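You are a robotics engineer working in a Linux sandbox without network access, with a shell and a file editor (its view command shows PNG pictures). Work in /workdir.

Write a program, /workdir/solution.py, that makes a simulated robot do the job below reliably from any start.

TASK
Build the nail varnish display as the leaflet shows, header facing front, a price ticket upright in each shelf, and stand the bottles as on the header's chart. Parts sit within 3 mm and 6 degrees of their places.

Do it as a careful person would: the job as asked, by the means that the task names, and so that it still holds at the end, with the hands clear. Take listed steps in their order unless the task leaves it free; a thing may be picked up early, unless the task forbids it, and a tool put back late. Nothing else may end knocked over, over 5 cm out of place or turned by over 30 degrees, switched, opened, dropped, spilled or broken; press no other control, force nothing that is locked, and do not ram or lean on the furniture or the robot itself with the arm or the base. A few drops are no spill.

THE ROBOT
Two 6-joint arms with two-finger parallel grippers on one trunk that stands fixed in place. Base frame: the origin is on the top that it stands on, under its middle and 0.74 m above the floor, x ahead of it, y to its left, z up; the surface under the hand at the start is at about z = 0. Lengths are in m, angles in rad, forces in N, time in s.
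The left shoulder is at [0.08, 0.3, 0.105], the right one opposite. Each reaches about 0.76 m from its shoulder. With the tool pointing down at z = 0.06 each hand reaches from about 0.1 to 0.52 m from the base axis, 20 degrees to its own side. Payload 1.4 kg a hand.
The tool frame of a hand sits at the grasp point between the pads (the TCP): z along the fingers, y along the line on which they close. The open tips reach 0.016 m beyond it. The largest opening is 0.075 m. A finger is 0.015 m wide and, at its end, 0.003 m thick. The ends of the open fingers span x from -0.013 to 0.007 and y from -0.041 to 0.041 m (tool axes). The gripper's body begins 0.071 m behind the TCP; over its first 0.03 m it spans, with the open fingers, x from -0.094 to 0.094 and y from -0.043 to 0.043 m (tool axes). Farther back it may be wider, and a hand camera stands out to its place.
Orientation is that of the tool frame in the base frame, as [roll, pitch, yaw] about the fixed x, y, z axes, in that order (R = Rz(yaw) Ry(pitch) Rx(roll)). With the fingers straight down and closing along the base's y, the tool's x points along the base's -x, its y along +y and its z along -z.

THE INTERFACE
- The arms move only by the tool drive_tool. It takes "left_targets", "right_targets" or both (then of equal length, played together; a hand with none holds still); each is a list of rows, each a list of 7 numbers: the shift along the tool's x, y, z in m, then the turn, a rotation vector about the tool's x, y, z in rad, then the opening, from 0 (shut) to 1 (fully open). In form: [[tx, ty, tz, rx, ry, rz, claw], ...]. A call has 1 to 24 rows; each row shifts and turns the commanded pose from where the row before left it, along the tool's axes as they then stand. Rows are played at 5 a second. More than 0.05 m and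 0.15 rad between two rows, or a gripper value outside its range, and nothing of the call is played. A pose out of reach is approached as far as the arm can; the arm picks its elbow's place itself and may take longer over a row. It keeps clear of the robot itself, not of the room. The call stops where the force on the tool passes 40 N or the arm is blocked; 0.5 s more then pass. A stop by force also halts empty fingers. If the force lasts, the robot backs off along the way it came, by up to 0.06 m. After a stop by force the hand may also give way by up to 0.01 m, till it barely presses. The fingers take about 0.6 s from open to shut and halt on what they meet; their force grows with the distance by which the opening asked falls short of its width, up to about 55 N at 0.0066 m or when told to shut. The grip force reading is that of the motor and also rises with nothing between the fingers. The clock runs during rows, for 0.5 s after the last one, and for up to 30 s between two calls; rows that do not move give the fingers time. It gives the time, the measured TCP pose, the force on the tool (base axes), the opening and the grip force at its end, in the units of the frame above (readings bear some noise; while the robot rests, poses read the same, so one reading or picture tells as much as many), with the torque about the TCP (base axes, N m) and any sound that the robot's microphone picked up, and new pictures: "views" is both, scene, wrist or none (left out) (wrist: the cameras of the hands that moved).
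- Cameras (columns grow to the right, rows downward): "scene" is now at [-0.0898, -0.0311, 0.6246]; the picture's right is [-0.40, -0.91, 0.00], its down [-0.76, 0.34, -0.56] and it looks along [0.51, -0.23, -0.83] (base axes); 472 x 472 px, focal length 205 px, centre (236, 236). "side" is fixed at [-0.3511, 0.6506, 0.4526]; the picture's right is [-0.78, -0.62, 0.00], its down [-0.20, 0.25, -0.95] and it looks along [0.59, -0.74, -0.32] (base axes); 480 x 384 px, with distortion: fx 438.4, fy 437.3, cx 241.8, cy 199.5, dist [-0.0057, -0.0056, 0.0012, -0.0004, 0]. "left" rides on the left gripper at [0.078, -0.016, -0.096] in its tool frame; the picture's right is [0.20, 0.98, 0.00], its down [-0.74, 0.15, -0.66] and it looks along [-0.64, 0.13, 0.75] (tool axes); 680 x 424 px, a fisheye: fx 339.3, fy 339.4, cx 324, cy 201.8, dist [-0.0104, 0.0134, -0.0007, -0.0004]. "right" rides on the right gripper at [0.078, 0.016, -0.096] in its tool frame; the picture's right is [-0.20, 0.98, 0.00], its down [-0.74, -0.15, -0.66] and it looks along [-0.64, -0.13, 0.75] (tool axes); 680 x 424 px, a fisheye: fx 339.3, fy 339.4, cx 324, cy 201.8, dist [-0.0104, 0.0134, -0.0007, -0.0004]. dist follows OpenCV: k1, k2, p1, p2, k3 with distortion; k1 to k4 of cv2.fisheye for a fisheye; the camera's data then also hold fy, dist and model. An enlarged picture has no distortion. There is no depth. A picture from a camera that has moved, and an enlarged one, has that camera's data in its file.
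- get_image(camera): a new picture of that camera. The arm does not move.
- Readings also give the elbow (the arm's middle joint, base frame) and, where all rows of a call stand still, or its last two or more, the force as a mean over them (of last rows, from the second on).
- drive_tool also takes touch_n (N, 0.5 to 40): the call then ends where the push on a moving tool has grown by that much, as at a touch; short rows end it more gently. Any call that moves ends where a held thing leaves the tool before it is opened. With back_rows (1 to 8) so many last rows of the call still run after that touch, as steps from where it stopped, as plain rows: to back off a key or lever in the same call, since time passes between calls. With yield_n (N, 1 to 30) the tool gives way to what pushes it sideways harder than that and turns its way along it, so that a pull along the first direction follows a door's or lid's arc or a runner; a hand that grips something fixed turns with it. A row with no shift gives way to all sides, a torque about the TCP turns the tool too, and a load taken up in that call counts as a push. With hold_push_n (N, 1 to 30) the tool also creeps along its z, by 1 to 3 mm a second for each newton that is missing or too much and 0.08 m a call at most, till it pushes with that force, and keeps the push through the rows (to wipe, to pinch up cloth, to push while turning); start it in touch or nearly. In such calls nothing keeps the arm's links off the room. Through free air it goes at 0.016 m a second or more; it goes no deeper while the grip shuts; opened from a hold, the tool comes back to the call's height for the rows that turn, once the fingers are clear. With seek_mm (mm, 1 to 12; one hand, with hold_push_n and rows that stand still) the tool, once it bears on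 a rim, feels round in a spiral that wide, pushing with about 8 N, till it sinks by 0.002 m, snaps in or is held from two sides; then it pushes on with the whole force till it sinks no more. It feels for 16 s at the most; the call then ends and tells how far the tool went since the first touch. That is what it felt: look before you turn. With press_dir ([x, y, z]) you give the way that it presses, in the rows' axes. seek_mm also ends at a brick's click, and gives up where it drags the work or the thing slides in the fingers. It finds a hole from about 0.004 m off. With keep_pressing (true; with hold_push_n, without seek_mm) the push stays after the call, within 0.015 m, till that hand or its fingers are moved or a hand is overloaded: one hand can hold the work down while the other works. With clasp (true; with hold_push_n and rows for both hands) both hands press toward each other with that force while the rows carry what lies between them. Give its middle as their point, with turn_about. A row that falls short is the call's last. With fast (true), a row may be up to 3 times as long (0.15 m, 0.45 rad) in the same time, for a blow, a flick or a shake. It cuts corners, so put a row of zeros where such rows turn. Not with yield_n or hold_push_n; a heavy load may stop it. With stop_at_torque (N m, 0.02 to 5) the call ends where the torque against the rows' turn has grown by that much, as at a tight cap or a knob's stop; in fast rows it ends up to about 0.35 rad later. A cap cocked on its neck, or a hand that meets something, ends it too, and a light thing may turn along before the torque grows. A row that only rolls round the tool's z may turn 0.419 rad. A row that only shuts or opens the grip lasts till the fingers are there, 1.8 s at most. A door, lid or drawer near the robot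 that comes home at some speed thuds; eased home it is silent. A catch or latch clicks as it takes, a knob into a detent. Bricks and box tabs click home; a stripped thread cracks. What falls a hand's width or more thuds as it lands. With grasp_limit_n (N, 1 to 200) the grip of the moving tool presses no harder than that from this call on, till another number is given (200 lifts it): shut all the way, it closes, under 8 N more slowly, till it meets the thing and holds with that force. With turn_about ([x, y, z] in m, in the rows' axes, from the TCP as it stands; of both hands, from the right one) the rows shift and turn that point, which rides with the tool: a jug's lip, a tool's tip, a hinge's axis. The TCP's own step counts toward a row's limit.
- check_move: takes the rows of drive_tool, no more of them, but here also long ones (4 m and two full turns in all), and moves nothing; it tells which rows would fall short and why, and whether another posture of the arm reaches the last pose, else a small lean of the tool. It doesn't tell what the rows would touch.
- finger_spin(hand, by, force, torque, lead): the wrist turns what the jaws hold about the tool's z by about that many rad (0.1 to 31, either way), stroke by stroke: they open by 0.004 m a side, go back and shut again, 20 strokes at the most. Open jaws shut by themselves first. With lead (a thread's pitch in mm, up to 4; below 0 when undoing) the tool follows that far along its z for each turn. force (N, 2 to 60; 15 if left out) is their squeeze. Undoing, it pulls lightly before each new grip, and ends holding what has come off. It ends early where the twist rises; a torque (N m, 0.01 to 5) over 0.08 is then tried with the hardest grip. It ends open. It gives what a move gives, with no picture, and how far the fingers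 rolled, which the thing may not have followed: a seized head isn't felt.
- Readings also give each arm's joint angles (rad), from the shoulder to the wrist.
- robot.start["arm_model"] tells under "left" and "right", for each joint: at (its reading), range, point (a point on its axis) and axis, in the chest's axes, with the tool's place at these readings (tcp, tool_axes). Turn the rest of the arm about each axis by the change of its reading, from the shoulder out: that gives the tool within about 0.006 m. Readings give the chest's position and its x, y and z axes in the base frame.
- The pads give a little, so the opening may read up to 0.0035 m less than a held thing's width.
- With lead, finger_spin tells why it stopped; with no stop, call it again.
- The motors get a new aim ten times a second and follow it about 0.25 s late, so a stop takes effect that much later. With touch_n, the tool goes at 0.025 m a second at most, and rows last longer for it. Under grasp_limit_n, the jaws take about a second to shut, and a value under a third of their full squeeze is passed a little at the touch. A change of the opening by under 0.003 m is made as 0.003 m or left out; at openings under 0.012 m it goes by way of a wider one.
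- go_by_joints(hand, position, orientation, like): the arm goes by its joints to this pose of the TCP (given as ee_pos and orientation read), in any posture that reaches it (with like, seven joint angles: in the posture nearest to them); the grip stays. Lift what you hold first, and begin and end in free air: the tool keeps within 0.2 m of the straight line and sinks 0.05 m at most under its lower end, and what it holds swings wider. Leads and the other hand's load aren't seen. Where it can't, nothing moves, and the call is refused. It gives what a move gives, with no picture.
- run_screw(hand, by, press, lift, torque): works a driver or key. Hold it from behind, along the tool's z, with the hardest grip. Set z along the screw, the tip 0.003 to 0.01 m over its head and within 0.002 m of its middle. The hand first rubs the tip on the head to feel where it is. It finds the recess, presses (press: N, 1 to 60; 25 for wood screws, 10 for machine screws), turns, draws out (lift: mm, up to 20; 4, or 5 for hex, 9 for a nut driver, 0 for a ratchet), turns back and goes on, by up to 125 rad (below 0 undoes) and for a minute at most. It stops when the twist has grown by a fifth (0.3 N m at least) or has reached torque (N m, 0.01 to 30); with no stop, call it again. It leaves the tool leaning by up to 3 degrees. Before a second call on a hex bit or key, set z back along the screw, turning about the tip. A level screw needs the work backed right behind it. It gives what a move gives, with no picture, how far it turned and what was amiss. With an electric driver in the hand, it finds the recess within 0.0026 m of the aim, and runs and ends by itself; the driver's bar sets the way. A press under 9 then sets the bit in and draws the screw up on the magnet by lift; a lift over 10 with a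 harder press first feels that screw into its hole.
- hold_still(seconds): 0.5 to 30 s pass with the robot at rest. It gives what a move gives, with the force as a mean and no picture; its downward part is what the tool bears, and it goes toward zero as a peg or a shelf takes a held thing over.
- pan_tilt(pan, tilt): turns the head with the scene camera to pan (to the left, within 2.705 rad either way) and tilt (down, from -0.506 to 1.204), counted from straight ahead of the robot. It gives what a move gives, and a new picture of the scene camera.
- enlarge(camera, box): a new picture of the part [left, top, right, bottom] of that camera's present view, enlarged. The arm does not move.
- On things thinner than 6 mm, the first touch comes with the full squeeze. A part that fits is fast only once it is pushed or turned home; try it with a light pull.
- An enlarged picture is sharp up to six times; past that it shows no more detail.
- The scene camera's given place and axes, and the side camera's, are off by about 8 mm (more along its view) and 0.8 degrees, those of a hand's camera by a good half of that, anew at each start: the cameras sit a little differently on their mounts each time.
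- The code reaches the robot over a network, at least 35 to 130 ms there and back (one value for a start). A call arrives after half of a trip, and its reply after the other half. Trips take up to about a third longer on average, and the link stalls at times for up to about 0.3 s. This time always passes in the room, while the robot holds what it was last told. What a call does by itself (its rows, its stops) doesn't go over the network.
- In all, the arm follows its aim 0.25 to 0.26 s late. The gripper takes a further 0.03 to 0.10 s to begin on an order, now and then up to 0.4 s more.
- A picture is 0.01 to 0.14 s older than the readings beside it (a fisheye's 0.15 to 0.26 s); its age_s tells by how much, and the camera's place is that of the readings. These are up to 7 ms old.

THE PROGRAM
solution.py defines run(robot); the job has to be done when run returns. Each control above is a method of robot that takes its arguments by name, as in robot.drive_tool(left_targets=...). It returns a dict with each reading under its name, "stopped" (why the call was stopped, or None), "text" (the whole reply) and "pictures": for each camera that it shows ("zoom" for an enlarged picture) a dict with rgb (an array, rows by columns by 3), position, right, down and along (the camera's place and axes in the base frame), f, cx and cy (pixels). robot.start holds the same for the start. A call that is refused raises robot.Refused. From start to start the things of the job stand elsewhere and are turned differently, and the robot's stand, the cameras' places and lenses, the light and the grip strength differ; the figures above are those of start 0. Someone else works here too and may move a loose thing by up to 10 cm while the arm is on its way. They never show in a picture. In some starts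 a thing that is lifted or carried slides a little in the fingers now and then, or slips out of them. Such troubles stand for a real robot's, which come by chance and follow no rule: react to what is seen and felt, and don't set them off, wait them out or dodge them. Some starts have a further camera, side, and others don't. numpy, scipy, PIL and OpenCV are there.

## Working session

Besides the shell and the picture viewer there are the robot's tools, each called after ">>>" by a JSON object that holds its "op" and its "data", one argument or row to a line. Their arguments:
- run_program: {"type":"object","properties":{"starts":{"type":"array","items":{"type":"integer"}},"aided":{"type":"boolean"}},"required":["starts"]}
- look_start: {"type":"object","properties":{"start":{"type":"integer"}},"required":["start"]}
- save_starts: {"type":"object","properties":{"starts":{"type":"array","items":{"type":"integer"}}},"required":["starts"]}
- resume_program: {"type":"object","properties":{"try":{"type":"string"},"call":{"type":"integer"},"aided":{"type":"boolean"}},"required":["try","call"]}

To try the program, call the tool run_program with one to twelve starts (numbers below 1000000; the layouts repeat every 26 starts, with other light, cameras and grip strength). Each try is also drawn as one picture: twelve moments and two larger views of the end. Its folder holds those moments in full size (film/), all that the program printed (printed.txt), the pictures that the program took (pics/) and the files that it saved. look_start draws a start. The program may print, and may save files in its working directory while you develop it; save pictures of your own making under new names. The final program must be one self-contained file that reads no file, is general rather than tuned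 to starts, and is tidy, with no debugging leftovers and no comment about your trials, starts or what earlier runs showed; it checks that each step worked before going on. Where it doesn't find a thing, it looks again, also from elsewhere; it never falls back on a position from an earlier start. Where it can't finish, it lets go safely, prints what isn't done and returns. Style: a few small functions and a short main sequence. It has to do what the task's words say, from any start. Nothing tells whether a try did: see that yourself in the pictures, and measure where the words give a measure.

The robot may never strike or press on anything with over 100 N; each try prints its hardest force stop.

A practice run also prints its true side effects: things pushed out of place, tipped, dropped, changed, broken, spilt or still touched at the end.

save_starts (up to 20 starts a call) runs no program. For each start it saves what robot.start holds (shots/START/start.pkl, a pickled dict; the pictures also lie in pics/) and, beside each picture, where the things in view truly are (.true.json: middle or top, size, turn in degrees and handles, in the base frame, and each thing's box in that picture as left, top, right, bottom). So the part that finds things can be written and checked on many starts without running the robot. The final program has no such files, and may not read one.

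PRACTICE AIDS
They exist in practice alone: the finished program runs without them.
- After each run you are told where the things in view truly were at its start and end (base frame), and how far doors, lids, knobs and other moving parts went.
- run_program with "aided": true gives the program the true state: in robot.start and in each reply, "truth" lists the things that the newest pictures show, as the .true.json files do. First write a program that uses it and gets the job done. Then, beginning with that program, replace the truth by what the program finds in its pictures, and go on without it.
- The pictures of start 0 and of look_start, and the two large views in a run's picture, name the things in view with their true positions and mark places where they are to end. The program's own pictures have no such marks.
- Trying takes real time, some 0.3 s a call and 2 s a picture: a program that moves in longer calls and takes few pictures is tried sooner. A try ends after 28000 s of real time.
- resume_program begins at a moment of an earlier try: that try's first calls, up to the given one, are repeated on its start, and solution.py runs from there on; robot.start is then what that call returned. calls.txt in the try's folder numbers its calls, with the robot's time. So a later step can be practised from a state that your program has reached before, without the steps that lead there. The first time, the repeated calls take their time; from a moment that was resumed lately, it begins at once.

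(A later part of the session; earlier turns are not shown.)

```bash
cd /workdir && cat resume.txt; cat src/1_geometry.py src/2_parts.py
```

```text
runs/042_start215/w361.pkl 1
runs/042_start218/w429.pkl 1
runs/042_start217/w308.pkl 1
runs/042_start219/w372.pkl 4
runs/042_start220/w387.pkl 4
"""Builds the nail varnish display: sides, shelves, header, tickets, then the bottles.

Parts are found by fitting their known outlines to enlarged pictures. The display's base
also serves as the target on which arms and cameras are calibrated. Poses are 4x4 matrices
in the robot's base frame; the parts' drawings are in mm.
"""
import copy
import re
from contextlib import suppress

import cv2
import numpy as np
from scipy import ndimage
from scipy.linalg import block_diag
from scipy.optimize import least_squares, linear_sum_assignment
from scipy.spatial.transform import Rotation

MM, DEG = 1e-3, np.pi / 180
X, Y, Z = np.eye(3)
NO_BOXES = np.zeros((0, 15))
RANDOM = np.random.default_rng(0)


class Trouble(Exception):
    """A step did not work out; it may be tried again."""


# ---------------------------------------------------------------- geometry

def unit(v):
    return v / (np.linalg.norm(v, axis=-1, keepdims=True) + 1e-12)


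def frame(place=(0, 0, 0), turn=(0, 0, 0)):
    """The pose, or poses, at a place with a rotation vector."""
    place, turn = np.broadcast_arrays(np.asarray(place, float), np.asarray(turn, float))
    pose = np.zeros(place.shape[:-1] + (4, 4))
    pose[..., :3, :3] = Rotation.from_rotvec(turn.reshape(-1, 3).copy()).as_matrix().reshape(place.shape + (3,))
    pose[..., :3, 3], pose[..., 3, 3] = place, 1
    return pose


def twist(x):
    return frame(x[..., :3], x[..., 3:])


def inv(pose):
    return np.linalg.inv(pose)


def offset(a, b):
    """Shift and turn from pose a to pose b, in a's axes."""
    step = inv(a) @ b
    return np.r_[step[:3, 3], Rotation.from_matrix(step[:3, :3]).as_rotvec()]


def apply(pose, points):
    return np.asarray(points) @ np.swapaxes(pose[..., :3, :3], -1, -2) + (pose[..., None, :3, 3] if pose.ndim > 2 else pose[:3, 3])


def restated(covariance, pose):
    """A covariance of small shifts and turns, carried from a pose's own axes to those that the pose is given in."""
    axes = pose[:3, :3]
    carry = np.block([[axes, np.cross(pose[:3, 3], axes.T).T], [0 * axes, axes]])
    return carry @ covariance @ carry.T


def yaw_of(pose):
    return np.arctan2(pose[1, 0], pose[0, 0])


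def distance(a, b):
    return np.linalg.norm(a[..., :3, 3] - b[..., :3, 3], axis=-1)


def raised(pose, height):
    return frame(Z * height) @ pose


def nudged(poses, change):
    """Poses shifted and turned about their own places, along the axes that they are given in."""
    poses = poses.copy()
    poses[..., :3, :3], poses[..., :3, 3] = twist(change)[:3, :3] @ poses[..., :3, :3], poses[..., :3, 3] + change[:3]
    return poses


def backed(tool, way):
    return tool @ frame(-Z * way)


def grid(*axes):
    """All combinations of the given values, one to a row."""
    return np.stack(np.meshgrid(*axes, indexing='ij'), -1).reshape(-1, len(axes)).astype(float)


def span(reach, step):
    return np.arange(-int(reach / step), int(reach / step) + 1) * step


def pointing(places, heading, tilt, lean=0):
    """Tool poses: fingers down, tipped by tilt toward the heading and by lean sideways."""
    heading, tilt, lean = (np.asarray(a, float)[..., None] for a in (heading, tilt, lean))
    return frame(places, Z * heading) @ frame(turn=X * lean) @ frame(turn=Y * (np.pi - tilt))


def boxes_of(spans):
    """Boxes (rows of centre, half size and axes) from x0, x1, y0, y1, z0, z1 in mm."""
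    spans = np.reshape(spans, (-1, 3, 2)) * MM
    return np.c_[spans.mean(2), abs(spans[..., 1] - spans[..., 0]) / 2, np.tile(np.eye(3).ravel(), (len(spans), 1))]


def placed(boxes, pose):
    return np.c_[apply(pose, boxes[:, :3]), boxes[:, 3:6], (pose[:3, :3] @ boxes[:, 6:].reshape(-1, 3, 3)).reshape(-1, 9)]


def in_box_axes(points, boxes):
    """Points (..., 3) as seen from each box: (..., boxes, 3)."""
    axes = boxes[:, 6:].reshape(-1, 3, 3)
    local = points @ np.hstack(axes) - np.einsum('ki,kij->kj', boxes[:, :3], axes).ravel()
    return local.reshape(points.shape[:-1] + (len(boxes), 3))


def in_batches(function, points):
    """Applies a function to many points, some thousands at a time."""
    flat = points.reshape(-1, 3)
    return np.concatenate([function(some) for some in np.array_split(flat, len(flat) // 3000 + 1)]).reshape(points.shape[:-1])


def box_distance(points, boxes):
    """Distance from each point to the nearest box."""
    def measure(some):
        outside = np.maximum(abs(in_box_axes(some, boxes)) - boxes[:, 3:6], 0)
        return np.sqrt(np.einsum('...i,...i', outside, outside).min(-1))

    return in_batches(measure, points) if len(boxes) else np.ones(points.shape[:-1])


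def behind_boxes(eye, points, boxes, grow):
    def hidden(some):
        start, half = in_box_axes(eye, boxes), boxes[:, 3:6] + grow
        ray = in_box_axes(some, boxes) - start + 1e-12
        a, b = (-half - start) / ray, (half - start) / ray
        enter, leave = np.minimum(a, b).max(-1), np.maximum(a, b).min(-1)
        return ((enter < leave) & (enter < 1) & (leave > 0)).any(1)

    return in_batches(hidden, points) if len(boxes) else np.zeros(points.shape[:-1], bool)


def behind_balls(eye, points, balls, grow):
    """Balls are rows of centre and radius; those round the eye itself hide nothing."""
    def hidden(some):
        ray, centre = some - eye, balls[:, :3] - eye
        along, length = ray @ centre.T, (ray ** 2).sum(1)[:, None]
        share = np.clip(along / length, 0, 1)
        return ((centre ** 2).sum(1) - 2 * share * along + share ** 2 * length < (balls[:, 3] + grow) ** 2).any(1)

    balls = balls[np.linalg.norm(balls[:, :3] - eye, axis=1) > balls[:, 3] + 10 * MM]
    return in_batches(hidden, points)


# ---------------------------------------------------------------- the parts

class Shape:
    """A part's drawing: edges to look for and how crisp they are, boxes that it fills, points that show its colour."""

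    def __init__(self, tint, tinted, holder=(), crisp=1.):
        self.tint, self.tinted, self.holder, self.crisp = tint, np.array(tinted) * MM, boxes_of(holder), crisp
        self.edges, self.boxes, self.balls = np.zeros((0, 13)), NO_BOXES, np.zeros((0, 4))

    def edge(self, a, b, face, other_face, rounding=0):
        a, b = np.array(a, float), np.array(b, float)
        count = max(1, int(np.linalg.norm(b - a) / 2))
        rest = np.r_[unit(b - a), face, other_face, rounding * MM]
        self.edges = np.vstack([self.edges] + [np.r_[(a + (b - a) * (k + .5) / count) * MM, rest] for k in range(count)])

    def mark(self, points, face):
            self.edge(a, b, face, face)

    def prism(self, outline, axis, low, high, rounding=0):
        """An anticlockwise outline drawn out along an axis; a third number thins that corner."""
        def corner(point, level):
            return np.insert(np.array(point[:2], float), axis, np.sign(level) * point[2] / 2 if point[2:] else level)

        def outward(a, b):
            return unit(np.insert([b[1] - a[1], a[0] - b[0]], axis, 0.))

        for before, a, b in zip(outline[-1:] + outline, outline, outline[1:] + outline[:1]):
            for level, face in ((high, np.eye(3)[axis]), (low, -np.eye(3)[axis])):
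                self.edge(corner(a, level), corner(b, level), face, outward(a, b), rounding)
            if (a[0] - before[0]) * (b[1] - a[1]) > (a[1] - before[1]) * (b[0] - a[0]):
                self.edge(corner(a, low), corner(a, high), outward(before, a), outward(a, b), rounding)

    def fill(self, *spans):
        box = boxes_of(spans)[0]
        radius = box[3:6].min()
        counts = np.ceil(2 * (box[3:6] - radius) / max(radius, 14 * MM)).astype(int) + 1
        centres = box[:3] + grid(*(np.linspace(-h, h, n) for h, n in zip(box[3:6] - radius, counts)))
        self.boxes = np.vstack([self.boxes, box])
        self.balls = np.vstack([self.balls, np.c_[centres, np.full(len(centres), radius)]])

    def block(self, x0, x1, y0, y1, z0, z1, rounding=0):
        self.fill(x0, x1, y0, y1, z0, z1)
        self.prism([(x0, y0), (x1, y0), (x1, y1), (x0, y1)], 2, z0, z1, rounding)


def rectangle(x, y, half_x, half_y, z):
    return [(x + i * half_x, y + j * half_y, z) for i, j in ((-1, -1), (1, -1), (1, 1), (-1, 1), (-1, -1))]


def arc(x, y, z, radius, start=0, end=360, pieces=24):
    return [(x + radius * np.cos(a), y + radius * np.sin(a), z) for a in np.linspace(start, end, pieces + 1) * DEG]


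def base_shape():
    shape = Shape('pink', grid((-40, -20, 0, 20, 40), (-77,), (6,)))
    shape.block(-94.9, 94.9, -86.9, 86.9, 0, 6, 1.3)
    for x in (-70, 70):
        for wall, cap in ((-7.2, -83.7), (3, 79.7)):
            shape.block(x + wall, x + wall + 4.2, -79.7, 79.7, 6, 24.1, 1.3)
            shape.block(x - 7.2, x + 7.2, cap, cap + 4, 6, 24.8, 1.3)
    shape.mark(rectangle(0, -77.05, 50, 9.05, 6.45), Z)
    return shape


def side_shape():
    shape = Shape('purple', [(0, y, z) for y, top in ((-74, 22), (-50, 31), (-28, 48), (-4, 59), (18, 76), (42, 87), (75, 108))
                             for z in np.linspace(21, top, top // 25 + 1)], (-28, 28, -64, 64, -6, 18), .83)
    outline = [(-79, 2.5), (-76.5, 0), (76.5, 0), (79, 2.5), (79, 112), (73.1, 112), (71.5, 110.4), (71.5, 92),
               (67.5, 92), (67.5, 110.4), (65.9, 112), (60, 112)]
    for back, front, tab, z in ((60, 13, 42, 80), (13, -33, -4, 52), (-33, -79, -50, 24)):
        outline += [(back, z), (tab + 7, z), (tab + 7, z + 6.2), (tab + 4.5, z + 11.2, 2), (tab - 4.5, z + 11.2, 2),
                    (tab - 7, z + 6.2), (tab - 7, z), (front, z)]
        shape.fill(-2.5, 2.5, front, back, 0, z)
        shape.fill(-2, 2, tab - 6, tab + 6, z, z + 11)
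    shape.fill(-2.5, 2.5, 60, 79, 0, 92)
    for y in (60, 71.5):
        shape.fill(-2.5, 2.5, y, y + 7.5, 92, 112)
    shape.prism(outline, 0, -2.5, 2.5)
    return shape


def shelf_shape():
    shape = Shape('white', grid((-80, -58, -20, 20, 58, 80), (-8, 16), (16,)))
    shape.block(-86, 86, -21.5, 21.5, 0, 16)
    shape.mark(rectangle(0, -15.5, 25.9, 1.7, 16), Z)
    for x in (-70, 70):
        shape.mark(rectangle(x, 6, 3.2, 7.7, 16), Z)
    for x in (-40, 0, 40):
        shape.mark(arc(x, 6, 14.8, 12.65, pieces=36), Z)
    return shape


def header_shape():
    shape = Shape('pink', [*grid((-75, -35, 5, 40, 75), [0], (40, 65)), *grid((-75, -57, -39, -21), [0], (79, 127))],
                  (-53, 53, -18, 18, -6, 20))
    outline = [(-86, 0)]
    for x in (-70, 70):
        outline += [(x - 5.8, 0), (x - 3.3, 2.5), (x - 3.3, 8), (x + 3.3, 8), (x + 3.3, 2.5), (x + 5.8, 0)]
    shape.prism(outline + [(86, 0), (86, 129.6), (80.6, 135), (-80.6, 135), (-86, 129.6)], 1, -1.5, 1.5)
    shape.fill(-86, 86, -1.5, 1.5, 0, 135)
    for outline in [rectangle(48, 102.15, 30, 26.15, 0)] + [arc(x, z, 0, 7.2, pieces=16) for x, _, z in CHART / MM]:
        shape.mark([(x, -1.6, z) for x, z, _ in outline], -Y)
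    return shape


def ticket_shape():
    shape = Shape('yellow', grid((-20, 0, 20), (0,), (17, 30)), (-17, 17, -25, 25, -6, 12))
    shape.prism([(-25, 2.4), (-22.6, 0), (22.6, 0), (25, 2.4), (25, 33.5), (-25, 33.5)], 1, -1, 1)
    shape.fill(-25, 25, -1, 1, 0, 33.5)
    return shape


def bottle_shape():
    """Drawn as it looks from its -y side; it is turned to face each camera."""
    shape = Shape('any', [(0, 0, 50)], crisp=.93)
    lines = [arc(0, 0, 65.5, 7.14, 0, 180, 12), arc(0, 0, 66, 5.87), arc(0, 0, 37.6, 7.27, 195, 345, 10),
             arc(0, 0, 2.2, 11.8, 180, 360, 14), arc(0, 0, 30.9, 12, 0, 40, 4), arc(0, 0, 30.9, 12, 140, 180, 4)]
    for way in (-1, 1):
        lines += [[(way * 7.27, 0, 39), (way * 7.14, 0, 65)], [(way * 12, 0, 3), (way * 12, 0, 30)]]
    for line in lines:
        shape.mark(line, (0, -.6, .8))
    shape.fill(-11, 11, -11, 11, 0, 37)
    shape.fill(-7, 7, -7, 7, 37, 66)
    return shape


# The chart's dots on the header, and the seats on the base in the leaflet's order: bottles from the back row on.
CHART = np.array([(x, -1.6, z) for z in (118.2, 102, 85.8) for x in (30, 48, 66)]) * MM
SHELVES = [(0, -56, 30), (0, -10, 58), (0, 36, 86)]
SEATS = {'side': [(-70, 0, 6), (70, 0, 6)], 'shelf': SHELVES, 'header': [(0, 69.5, 90)],
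         'ticket': [(0, y - 15.5, z + 6) for _, y, z in SHELVES[::-1]],
         'bottle': [(x, y + 6, z + 6) for _, y, z in SHELVES[::-1] for x in (-40, 0, 40)]}
SEATS = {kind: frame(np.array(places) * MM) for kind, places in SEATS.items()}
SHAPES = {'base': base_shape(), 'side': side_shape(), 'shelf': shelf_shape(), 'header': header_shape(),
          'ticket': ticket_shape(), 'bottle': bottle_shape()}
COUNTS = {'base': 1, **{kind: len(seats) for kind, seats in SEATS.items()}}
STEPS = [(kind, number) for kind in SEATS for number in range(COUNTS[kind])]
SWATCHES = {'header': CHART, 'bottle': grid((-2.5, 0, 2.5), (-2.5, 0, 2.5), [66]) * MM}  # where colours are read


def rest_height(kind):
    return 6 * MM if len(SHAPES[kind].holder) else 0
```

```bash
cd /workdir && cat src/3_vision.py src/4_arm.py
```

```text
# ---------------------------------------------------------------- vision

TINTS = {'pink': (300, 368, .1, .75), 'purple': (240, 312, .2, 1), 'yellow': (42, 70, .5, 1), 'white': (0, 360, 0, .3),
         'any': (0, 360, 0, 1)}


def balanced(image):
    """Takes the camera's colour cast out, going by the whitest pixels. Overexposed ones stay as they are."""
    pixels = image[::6, ::6].reshape(-1, 3)
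    pixels = pixels[pixels.max(1) < 253]
    white = np.median(pixels[pixels.min(1) >= np.percentile(pixels.min(1), 97)], 0) + 1
    cast = np.clip(white / white.mean(), .87, 1.13)
    return image / (1 + (cast - 1) * np.clip((255 - image.max(2, keepdims=True)) / 30, 0, 1))


class View:
    """A pinhole picture with its camera's pose, and the balls of the robot that may hide things in it."""

    def __init__(self, image, pose, lens, balls):
        self.image = balanced(cv2.GaussianBlur(image.astype(np.float32), (0, 0), .7))
        self.pose, self.focal, self.centre, self.balls = pose, lens[0, 0], lens[:2, 2], balls
        self.size, self.maps = np.array(image.shape[1::-1]), {}

    @property
    def eye(self):
        return self.pose[:3, 3]

    def pixels(self, points):
        local = (points - self.eye) @ self.pose[:3, :3]
        return self.focal * local[..., :2] / np.maximum(local[..., 2:], 1e-4) + self.centre

    def shows(self, points):
        pixels = self.pixels(points)
        return ((pixels > 3) & (pixels < self.size - 4)).all(-1)

    def sees(self, points, boxes):
        seen = self.shows(points)
        seen[seen] = ~behind_boxes(self.eye, points[seen], boxes, .7 * MM) & ~behind_balls(self.eye, points[seen], self.balls, 1.5 * MM)
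        return seen

    def colours(self, pixels):
        spots = pixels.reshape(len(pixels), -1, 2).astype(np.float32)
        found = cv2.remap(self.image, spots, None, cv2.INTER_LINEAR, borderMode=cv2.BORDER_REPLICATE)
        return found.reshape(pixels.shape[:-1] + (3,))

    def look_up(self, table, pixels, shrink=1, layer=0):
        x, y = (np.clip((pixels[..., k] + .5) / shrink, 0, table.shape[2 - k] - 1).astype(int) for k in (0, 1))
        return table[layer, y, x]

    def tinted(self, tint, points):
        """Whether the picture has this tint at, or right beside, the points."""
        if tint not in self.maps:
            hue, saturation, value = cv2.split(cv2.cvtColor(self.image, cv2.COLOR_RGB2HSV))
            low, high, pale, deep = TINTS[tint]
            mask = ((hue - low) % 360 <= high - low) & (saturation >= pale) & (saturation <= deep) & (value > 25)
            self.maps[tint] = np.pad(ndimage.maximum_filter(mask, 5)[1:-1, 1:-1], 1)[None]
        return self.look_up(self.maps[tint], self.pixels(points))

    def edginess(self, shrink):
        """For eight directions, how strong an edge runs that way at each pixel of the shrunken picture."""
        if shrink not in self.maps:
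            small = cv2.resize(self.image, None, fx=1 / shrink, fy=1 / shrink, interpolation=cv2.INTER_AREA)
            dx, dy = cv2.Sobel(small, -1, 1, 0) / 8, cv2.Sobel(small, -1, 0, 1) / 8
            xx, xy, yy = (dx * dx).sum(-1), (dx * dy).sum(-1), (dy * dy).sum(-1)
            strength, layers = np.sqrt(xx + yy), []
            for sin, cos in ((np.sin(a), np.cos(a)) for a in np.arange(8) * np.pi / 8):
                share = (xx * sin ** 2 - 2 * xy * sin * cos + yy * cos ** 2) / (xx + yy + 1e-6)
                layers.append(np.pad(cv2.GaussianBlur(share ** 3 * strength / (strength + 8), (0, 0), 1)[1:-1, 1:-1], 1))
            self.maps[shrink] = np.array(layers, np.float32)
        return self.maps[shrink]


def facing(view, kind, poses):
    """Bottles are turned about their axis to face the camera; other parts stay as they are."""
    if kind != 'bottle':
        return poses
    eye = inv(poses) @ np.r_[view.eye, 1]
    return poses @ frame(turn=Z * np.arctan2(eye[..., :1], -eye[..., 1:2]))


def seen_edges(view, shape, pose, boxes):
    """Points and directions, in the part's axes, of the edges in view, and their share of those that face the camera."""
    points, along, face, other_face, rounding = np.split(shape.edges, [3, 6, 9, 12], 1)
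    eye = apply(inv(pose), view.eye)
    sight = unit(eye - points)
    a, b = (face * sight).sum(1), (other_face * sight).sum(1)
    outward = unit(np.cross(along, sight))
    outward *= np.sign((outward * (face + other_face)).sum(1))[:, None]
    points = points + rounding * (np.where((a * b < 0)[:, None], outward, unit(face + other_face)) - face - other_face)
    turned_to = (np.maximum(a, b) > .05) & ((a == b) | ~behind_boxes(eye, points, shape.boxes, -.4 * MM))
    seen = np.flatnonzero(turned_to)[view.sees(apply(pose, points[turned_to]), boxes)]
    return points[seen], along[seen], len(seen) / max(1, turned_to.sum())


def edge_scores(view, points, along, poses, step, faces=None):
    """How well edges lie on the picture's edges at each pose, with a tolerance of about half a step."""
    depth = max((poses[:, :3, 3].mean(0) - view.eye) @ view.pose[:3, 2], distance(poses, view.pose).mean() / 2)
    shrink = int(np.clip(round(.6 * step * view.focal / depth), 1, 8))
    scores = []
    for some in np.array_split(poses, len(poses) // 2000 + 1):
        pixels = view.pixels(apply(some, points))
        run = view.pixels(apply(some, points + along * MM)) - pixels
        layer = np.round(np.arctan2(run[..., 1], run[..., 0]) * 8 / np.pi).astype(int) % 8
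        found = view.look_up(view.edginess(shrink), pixels, shrink, layer)
        if faces is not None:
            sight = (inv(some) @ np.r_[view.eye, 1])[:, None, :3] - points
            found = found * (np.maximum((sight * faces[:, :3]).sum(-1), (sight * faces[:, 3:]).sum(-1)) > 0)
        scores.append(found.mean(1))
    return np.concatenate(scores)


def edge_offsets(view, pixels, normals, reach):
    """Places and weights of the picture's edges along each normal."""
    steps = np.arange(-reach - 2, reach + 3)
    sideways = np.array([-1.5, 0, 1.5])[:, None] * (normals[:, ::-1] * [-1, 1])[:, None, None]
    patch = view.colours(pixels[:, None, None] + steps[:, None, None] * normals[:, None, None] + sideways)
    slope = np.linalg.norm((patch[:, 2:] - patch[:, :-2]).mean(2), axis=-1) / 2
    askew = np.linalg.norm(patch[:, 2:-2, 2] - patch[:, 2:-2, 0], axis=-1) / 3
    a, b, c = slope[:, :-2], slope[:, 1:-1], slope[:, 2:]
    peak = (b > a) & (b >= c) & (b > 1)
    weights = peak * b / (b + 2.5) * b ** 2 / (b ** 2 + 6 * askew ** 2 + 1e-6)
    return steps[2:-2] + peak * .5 * (a - c) / np.minimum(a - 2 * b + c, -1e-6), weights


class Fit:
    """A part's pose pulled from a start onto the picture's edges, and toward a guess that has the given covariance.

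    It tells how well the edges match, what share of them is seen, and whether the part would be in plain view.
    Its merit also counts how many edges it accounts for.
    """

    def __init__(self, view, kind, start, guess, covariance, boxes):
        self.pose, self.quality, self.merit, self.seen, self.plain, shape = start, 0, 0, 0, False, SHAPES[kind]
        points, along, share = seen_edges(view, shape, start, boxes)
        if len(points) < 12:
            return
        prior, rows = 4 * np.linalg.inv(covariance), np.arange(len(points))
        for width in (3, 2, 1.5, 1, 1):
            world = apply(self.pose, points)
            pixels = view.pixels(world)
            normals = unit(view.pixels(apply(self.pose, points + along * 1e-4)) - pixels)[:, ::-1] * [1, -1]
            places, weights = edge_offsets(view, pixels, normals, int(2.5 * width) + 2)
            local = (world - view.eye) @ view.pose[:3, :3]
            pull = view.focal / local[:, 2:] * np.c_[normals, -(normals * local[:, :2]).sum(1) / local[:, 2]]
            pull = pull @ view.pose[:3, :3].T @ self.pose[:3, :3]
            jacobian, drift, step = np.c_[pull, np.cross(points, pull)], offset(guess, self.pose), np.zeros(6)
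            for _ in range(4):
                match = weights * np.exp(-.5 * ((places - (jacobian @ step)[:, None]) / width) ** 2)
                best = match.argmax(1)
                weighted = jacobian.T * match[rows, best] / width ** 2
                step = np.linalg.solve(weighted @ jacobian + prior, weighted @ places[rows, best] - prior @ drift)
            self.pose = self.pose @ twist(step)
        spots, broad = apply(self.pose, shape.tinted), breadth(view.eye, kind, start) > .3
        tinted = view.tinted(shape.tint, spots[view.sees(spots, boxes)])
        self.quality = match[rows, best].mean() / shape.crisp * min(1, (tinted.sum() + 2) / ((.85 if broad else .5) * len(tinted) + 2))
        self.seen, self.merit = share, self.quality * len(points) ** .4
        self.plain = share > .5 and broad and local[:, 2].mean() / view.focal < 1.15 * MM
        self.covariance = 4 * np.linalg.inv(weighted @ jacobian + prior)


def best_apart(poses, scores, count, apart):
    """The best poses, none of which lies like a better one."""
    marks = np.c_[poses[:, :3, 3], poses[:, :3, 0] * 40 * MM]
    scores, chosen = scores.copy(), []
    while len(chosen) < count and scores.max() > 0:
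        chosen.append(scores.argmax())
        scores[np.linalg.norm(marks - marks[chosen[-1]], axis=1) < apart] = 0
    return poses[chosen]


def track(view, kind, guess, covariance, boxes):
    """The best fit among poses that are drawn ever more closely round the guess."""
    turned_back = inv(facing(view, kind, guess)) @ guess
    guess, covariance = guess @ inv(turned_back), restated(covariance, turned_back)
    points, along, _ = seen_edges(view, SHAPES[kind], guess, boxes)
    starts = [guess]
    if len(points) >= 12:
        thin, root = len(points) // 120 + 1, np.linalg.cholesky(covariance)
        step = np.sqrt(np.trace(covariance[:3, :3]) + np.trace(covariance[3:, 3:]) * (points ** 2).sum(1).mean()) / 4
        draws = np.zeros((30, 6))
        for scale in .4 ** np.arange(1 + max(0, np.log(step / MM) / np.log(2.5))):
            draws = np.repeat(draws, int(30 + 120 * scale * min(1, step / (8 * MM))), 0)
            draws += scale * RANDOM.normal(size=draws.shape) @ root.T
            scores = edge_scores(view, points[::thin], along[::thin], guess @ twist(draws), step * scale)
            draws = draws[np.argsort(-scores)[:30]]
        starts += list(best_apart(guess @ twist(draws), np.arange(30., 0, -1), 4, MM))
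    fits = [Fit(view, kind, start, guess, covariance, boxes) for start in starts]
    drifts = [offset(guess, fit.pose) for fit in fits]
    best = fits[np.argmax([fit.quality - .004 * drift @ np.linalg.solve(covariance, drift) for fit, drift in zip(fits, drifts)])]
    best.pose = best.pose @ turned_back
    return best


def spread(shifts, turns):
    """A covariance from deviations in mm and degrees."""
    return np.diag(np.r_[np.multiply(shifts, MM), np.multiply(turns, DEG)] ** 2)


def resting_spread(kind):
    leans = {'side': (1, 2), 'header': (2, 1), 'ticket': (3, 1)}.get(kind, (.7, .7))
    return spread((4, 4, 2), (*leans, .01 if kind == 'bottle' else 2))


def breadth(eye, kind, poses):
    """How large a part looks from the eye, as a share of its largest face: little where it is seen edge-on."""
    size = np.ptp(SHAPES[kind].edges[:, :3], axis=0)
    return abs(unit((inv(poses) @ np.r_[eye, 1])[..., :3] - Z * size[2] / 2)) @ (size.min() / size)


def detect(view, kind, boxes, places):
    """Fits, best first, of parts of one kind that rest at any of the places, turned any way."""
    shape, poses = SHAPES[kind], []
    places = places + Z * rest_height(kind)
    places = places[box_distance(places, boxes) > 8 * MM]
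    for yaw in [0] if kind == 'bottle' else np.arange(0, 360, 4) * DEG:
        turned = apply(frame(turn=Z * yaw), shape.tinted)
        left = places[view.tinted(shape.tint, places + turned[0])]
        left = left[view.tinted(shape.tint, left[:, None] + turned).mean(1) > .8]
        poses.append(frame(left, Z * yaw))
    poses = np.concatenate(poses)
    for count, keep in ((25, 3000), (200, 1000)):
        if not len(poses):
            return []
        poses = facing(view, kind, poses)
        edges = shape.edges[::len(shape.edges) // count + 1]
        scores = edge_scores(view, edges[:, :3], edges[:, 3:6], poses, 3 * MM * (2 if count < 50 else 1), edges[:, 6:12])
        scores *= breadth(view.eye, kind, poses) ** .15
        best = np.argsort(-scores)[:keep]
        poses, scores = poses[best], scores[best]
    fits = []
    for pose in best_apart(poses, scores, 6 + 3 * COUNTS[kind], 9 * MM):
        hidden_by = np.vstack([boxes, placed(shape.holder, pose)])
        fits.append(track(view, kind, pose, resting_spread(kind) / 4, hidden_by))
    return sorted(fits, key=lambda fit: -fit.quality * breadth(view.eye, kind, fit.pose) ** .15)


# ---------------------------------------------------------------- the arms

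UPPER_ARM, FOREARM, WRIST, ELBOW_KINK = .264, .2522, .074, .2403
WRIST_TO_TCP = np.array([.044, 0, .1663])
JOINT_RANGE = np.array([(-2.5, 2.5), (-1.536, 2.059), (ELBOW_KINK + .1, 3.054), (-1.536, 1.536), (-1.536, 1.536), (-2.059, 2.059)])
PARKED = np.array([0, -27, 70, 15, 0, 0]) * DEG
FRICTION = np.array([.25, -.7, .9, -.65, .7, .55]) * DEG  # dead band of each joint, signed to shake against each other
SWING = np.outer([1.4, 1.4, 1.4, 1, .6, .2, -.1, -.4, -.4, -.4], np.eye(6)[0]) * DEG  # takes up the first joint's wide play
STIFFNESS = np.array([8, 8, 8, 2, 1, 1])  # of the joints, relative to each other
WIDEST, LENS, MOST_ROWS = 75 * MM, np.array([.078, 0, -.096]), 24


def link_poses(joints):
    """Upper arm, forearm, wrist and tool, from a point on the turning axis at shoulder height."""
    q = np.moveaxis(np.asarray(joints), -1, 0)[..., None]
    upper = frame(turn=Z * q[0]) @ frame(X * .02, Y * q[1])
    fore = upper @ frame(Z * UPPER_ARM, Y * (q[2] - ELBOW_KINK))
    wrist = fore @ frame(Z * FOREARM, Y * (q[3] + ELBOW_KINK))
    return upper, fore, wrist, wrist @ frame(Z * WRIST, -X * q[4]) @ frame(turn=Z * q[5]) @ frame(WRIST_TO_TCP)


def joints_for(tool):
    """The inverse of link_poses; a pose out of reach gives a straight elbow."""
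    axes = tool[..., :3, :3]
    x, y, z = np.moveaxis(tool[..., :3, 3] - axes @ WRIST_TO_TCP, -1, 0)
    swing = np.arctan2(y, x)
    cos, sin = np.cos(swing)[..., None], np.sin(swing)[..., None]
    out, side, up = cos * axes[..., 0, :] + sin * axes[..., 1, :], cos * axes[..., 1, :] - sin * axes[..., 0, :], axes[..., 2, :]
    pitch = np.arctan2(out[..., 2], up[..., 2]) % (2 * np.pi)
    across = np.cos(pitch)[..., None] * out - np.sin(pitch)[..., None] * up
    r, h = np.hypot(x, y) - .02 - WRIST * np.sin(pitch), z - WRIST * np.cos(pitch)
    bend = np.arccos(np.clip((r * r + h * h - UPPER_ARM ** 2 - FOREARM ** 2) / (2 * UPPER_ARM * FOREARM), -1, 1))
    shoulder = np.arctan2(r, h) - np.arctan2(FOREARM * np.sin(bend), UPPER_ARM + FOREARM * np.cos(bend))
    return np.stack([swing, shoulder, bend + ELBOW_KINK, pitch - shoulder - bend - ELBOW_KINK,
                     np.arcsin(np.clip(side[..., 2], -1, 1)), np.arctan2(-across[..., 1], across[..., 0])], -1)


def row_of_balls(a, b, radius):
    count = int(np.linalg.norm(np.subtract(b, a)) / max(1.4 * radius, 4)) + 2
    return np.c_[np.linspace(a, b, count), np.full(count, radius)] * MM


def hand_balls(side):
    """The gripper's body, its motor and the camera on its stalk."""
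    body = [row_of_balls((x, -29, -76), (x, 29, -76), 15) for x in (-82, -60, -44, -26, -7)]
    return np.vstack(body + [row_of_balls((-44, 0, -110), (-44, 0, -175), 31), row_of_balls((-85, -8, -102), (-85, 8, -102), 16),
                             row_of_balls((-15, 0, -125), (70, side * 15, -114), 8), np.array([89, side * 18, -110, 19]) * MM])


FINGER_ROWS = ((14.5, -4, 1.5), (9, -9, 2), (2, -16, 2.5), (-6, -23, 3.2), (-15, -31, 4.8), (-26, -40, 7), (-38, -52, 10),
               (-52, -75, 13), (-61, -9, 17))
FINGER_BALLS = np.vstack([row_of_balls((7 - r, way * r, z), (back, way * r, z), r) for z, back, r in FINGER_ROWS for way in (-1, 1)])
ARM_BALLS = (row_of_balls((0, 0, -60), (0, 0, 0), 50), row_of_balls((0, 0, 50), (0, 0, 264), 40),
             row_of_balls((-45, 0, 30), (0, 0, 252), 42), row_of_balls((-55, 0, 74), (55, 0, 74), 33))
STAND_BALLS, INNER_BALLS = len(ARM_BALLS[0]) + 1, sum(map(len, ARM_BALLS))
MAST = boxes_of([(-45, 45, -45, 45, 0, 30), (-200, 25, -35, 35, 0, 700)])
# The robot keeps these balls on its hand away from its mast, its stands' plates and its upper arm.
GUARD_BALLS = np.array([(-22, 0, -18, 51), (-40, 0, -78, 70), (90, 0, -110, 22)]) * MM
GUARDED = np.vstack([MAST, boxes_of([(-103, 103, y - 115, y + 115, 0, 56) for y in (-300, 300)])])
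GUARDED_ARM = np.vstack([row_of_balls((-20, 0, -10), (-20, 0, 0), 75), row_of_balls((0, 0, 50), (0, 0, 264), 44)])


def pose_of(reply, hand):
    return frame(reply[hand + '_ee_pos'], Rotation.from_euler('xyz', reply[hand + '_orientation']).as_rotvec())


class Arm:
    """One arm. Its joints and tool pose are the true ones, as far as the calibration knows them.

    The errors are six numbers each for its stand, its camera's mount, its joints, and the joints' passing play.
    The bias is the shift and turn that make up for how the tool trails its aim.
    """

    def __init__(self, robot, name, errors):
        self.robot, self.name, self.errors, self.hand = robot, name, errors, hand_balls(1 if name == 'right' else -1)
        points = np.array(robot.start['arm_model'][name]['point'])
        self.shoulder = frame(np.r_[points[0, :2], points[1, 2]] + robot.start['chest position'])
        self.opening, self.load, self.hold, self.bias, self.calibrated = WIDEST, None, None, np.zeros(6), False
        self.read(robot.start)
        self.aim, self.adrift, self.pinch = self.reading, False, None

    def read(self, reply):
        self.reading = pose_of(reply, self.name)
        self.gap, self.force = reply[self.name + '_finger_gap'], np.array(reply[self.name + '_force'])
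        if self.load:
            self.load.pose = self.tool @ self.hold

    @property
    def stand(self):
        return self.shoulder @ twist(self.errors[:6])

    @property
    def misreading(self):
        return self.errors[12:18] + self.errors[18:]

    @property
    def joints(self):
        return joints_for(inv(self.shoulder) @ self.reading) + self.misreading

    @property
    def aimed(self):
        return joints_for(nudged(inv(self.shoulder) @ self.aim, -self.bias)) + self.misreading

    @property
    def tool(self):
        return self.tool_at(self.joints)

    def tool_at(self, joints):
        return self.stand @ link_poses(joints)[3]

    def solve(self, tools):
        return joints_for(inv(self.stand) @ tools)

    def solve_leaning(self, tools, pivots, most):
        """Joints for the tool poses; where the wrist needs it, the hand is tipped outward about the pivots, by no more than most."""
        axes = unit(np.cross(pivots - self.stand[:3, 3], Z))
        joints = np.array([self.solve(frame(pivots, axes * lean) @ frame(-pivots) @ tools) for lean in np.linspace(0, most, 5)])
        return np.take_along_axis(joints, np.minimum(self.leeway(joints), 4 * DEG).argmax(0)[None, ..., None], 0)[0]

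    def leeway(self, joints):
        """How far, in rad, the joints are from their stops, from a straight elbow and from a wrist over the shoulder."""
        read = joints - self.misreading
        slopes = np.sin(np.cumsum(read[..., 1:4], -1) - [0, ELBOW_KINK, 0])
        straight = np.maximum(np.minimum(joints, read)[..., 2] - ELBOW_KINK, 0) ** 2 / 2 - DEG
        room = np.minimum(read - JOINT_RANGE[:, 0], JOINT_RANGE[:, 1] - read).min(-1)
        return np.minimum(np.minimum(room, straight), 4 * slopes @ [UPPER_ARM, FOREARM, WRIST])

    def guard_room(self, joints):
        """How far the hand is from where the robot would stop it for coming too near to itself."""
        upper, *_, tool = link_poses(joints - self.misreading)
        centres = apply(self.shoulder @ nudged(tool, self.bias), GUARD_BALLS[:, :3])
        other = np.diag([1, -1, 1, 1]) @ self.shoulder @ link_poses(PARKED)[0]
        to_arms = [(np.linalg.norm(apply(inv(link), centres)[..., None, :] - GUARDED_ARM[:, :3], axis=-1) - GUARDED_ARM[:, 3]).min(-1)
                   for link in (self.shoulder @ upper, other)]
        return (np.min([*to_arms, box_distance(centres, GUARDED)], 0) - GUARD_BALLS[:, 3]).min(-1)

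    def balls(self, joints, gap, laden=False):
        """Centres and radii of balls that cover the stand, the arm, the hand, the load if asked, and the fingers."""
        links = [self.stand @ pose for pose in link_poses(joints)]
        tool = links[-1]
        parts = [*zip([np.broadcast_to(self.stand, tool.shape)] + links, ARM_BALLS + (self.hand,)), (tool, FINGER_BALLS)]
        if laden and self.load:
            parts.insert(-1, (tool @ self.hold, SHAPES[self.load.kind].balls))
        centres = [apply(pose, balls[:, :3]) for pose, balls in parts]
        centres[-1] += np.sign(FINGER_BALLS[:, 1:2]) * (np.asarray(gap)[..., None] / 2 * tool[..., :3, 1])[..., None, :]
        return np.concatenate(centres, -2), np.concatenate([balls[:, 3] for _, balls in parts])

    def true_camera(self, given):
        """The true pose of a hand camera's picture, from the pose that came with it."""
        lens = frame(apply(inv(self.reading), given[:3, 3]))
        return self.tool @ lens @ twist(self.errors[6:12]) @ inv(lens) @ inv(self.reading) @ given

    def rows_to(self, aims):
        """The rows toward these poses, with long steps divided, and the pose after each of them."""
        steps = [self.aim]
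        for aim in aims:
            step = offset(steps[-1], aim)
            for left in range(int(max(np.linalg.norm(step[:3]) / .048, np.linalg.norm(step[3:]) / .145)) + 1, 0, -1):
                steps.append(steps[-1] @ twist(offset(steps[-1], aim) / left))
        opening = float(np.clip(self.opening / WIDEST, 0, 1))
        return [[*map(float, offset(a, b)), opening] for a, b in zip(steps, steps[1:])], steps[1:]

    def play(self, path, **options):
        """Sends a row for each set of joints, with the shortest call first. A few rows that would fall short are left out."""
        asked = joints_for(nudged(link_poses(np.array(path) - self.misreading)[3], self.bias))
        aims, left_out = list(self.shoulder @ link_poses(np.clip(asked, *JOINT_RANGE.T))[3]), 0
        while aims:
            rows, aims = self.rows_to(aims)
            count = (len(rows) - 1) % MOST_ROWS + 1
            targets = {self.name + '_targets': rows[:count]}
            short = re.search(r'fall short: rows? (\d+)', self.robot.check_move(**targets)['text'])
            if short:
                left_out += 1
                if left_out > 12 or int(short[1]) == len(aims):
                    raise Trouble(f'the {self.name} arm cannot go there')
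                del aims[int(short[1]) - 1]
                continue
            reply = self.robot.drive_tool(**targets, **options)
            self.read(reply)
            self.aim, aims = self.reading if reply['stopped'] else aims[count - 1], aims[count:]
            if reply['stopped']:
                raise Trouble(f'{self.name} arm: {reply["stopped"]}')
            self.adrift |= 'out of reach' in reply['text']
            if self.adrift and self.guard_room(self.joints) > 3 * MM:
                self.take_aim(reply)

    def take_aim(self, reply):
        """After a row has fallen short, the commanded pose is unknown; this sets it to where the tool is."""
        with suppress(self.robot.Refused):
            self.read(self.robot.go_by_joints(hand=self.name, position=list(reply[self.name + '_ee_pos']),
                                              orientation=list(reply[self.name + '_orientation'])))
            self.aim, self.adrift = pose_of(reply, self.name), False

    def glide(self, path, shake=1.):
        """Follows a path. A shake on every joint takes the friction out of them; it fades at the end and rests between calls."""
        sizes = np.broadcast_to(shake, len(path))
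        sizes = np.r_[sizes[0] / 2, sizes[1:], sizes[-1] * np.array([.85, .7, .55, .4] if sizes[-1] else []), 0, 0]
        sizes[::-MOST_ROWS] = 0
        path = np.array([*path] + [path[-1]] * (len(sizes) - len(path)))
        shaken = path + (2.7 * sizes * (-1) ** np.arange(len(path)))[:, None] * FRICTION
        self.play(np.where(self.guard_room(shaken)[:, None] > 0, shaken, path))

    def line(self, step, *poses, swing=0):
        """Joints along the straight ways from where the tool is through these poses; at the first, the arm may swing in from a side."""
        legs = []
        for start, end in zip((self.tool, *poses), poses):
            move = offset(start, end)
            count = int(np.hypot(np.linalg.norm(move[:3]), .2 * np.linalg.norm(move[3:])) / step) + 1
            legs.append(self.solve(start @ twist(np.linspace(0, 1, count + 1)[1:, None] * move)))
        return np.vstack(legs[:1] + [legs[0][-1] + swing * SWING] * abs(swing) + legs[1:])

    def give(self):
        """How the joints yield to a push on the load from below, for each metre that the load is raised by it."""
        heights = (self.tool_at(self.joints + 1e-4 * np.eye(7, 6)) @ self.hold)[:, 2, 3]
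        slopes = (heights[:6] - heights[6]) / 1e-4
        return slopes / STIFFNESS / (slopes ** 2 / STIFFNESS).sum()

    def settle(self, goal, tolerance, swing=0):
        """Glides to a tool pose nearby, in free air, and learns the bias that brings the tool exactly there."""
        for gain in (.8, .5, .35):
            self.glide(self.line(4.5 * MM, *[goal] * 4, swing=swing))
            miss, limits = offset(self.tool, goal), np.repeat([12 * MM, 2 * DEG], 3)
            size = np.linalg.norm(miss[:3]) + .05 * np.linalg.norm(miss[3:])
            miss = (miss.reshape(2, 3) @ self.tool[:3, :3].T).ravel()
            self.bias = np.clip(self.bias + gain * min(1, size / (2 * MM)) * miss, -limits, limits)
            if size < tolerance:
                break

    def holds(self, width):
        return self.gap > max(width / 4, width - 5 * MM)

    def grip(self, opening, force=200):
        self.opening = opening
        self.play([self.aimed] * (3 if force > 55 else 7), grasp_limit_n=force)
```

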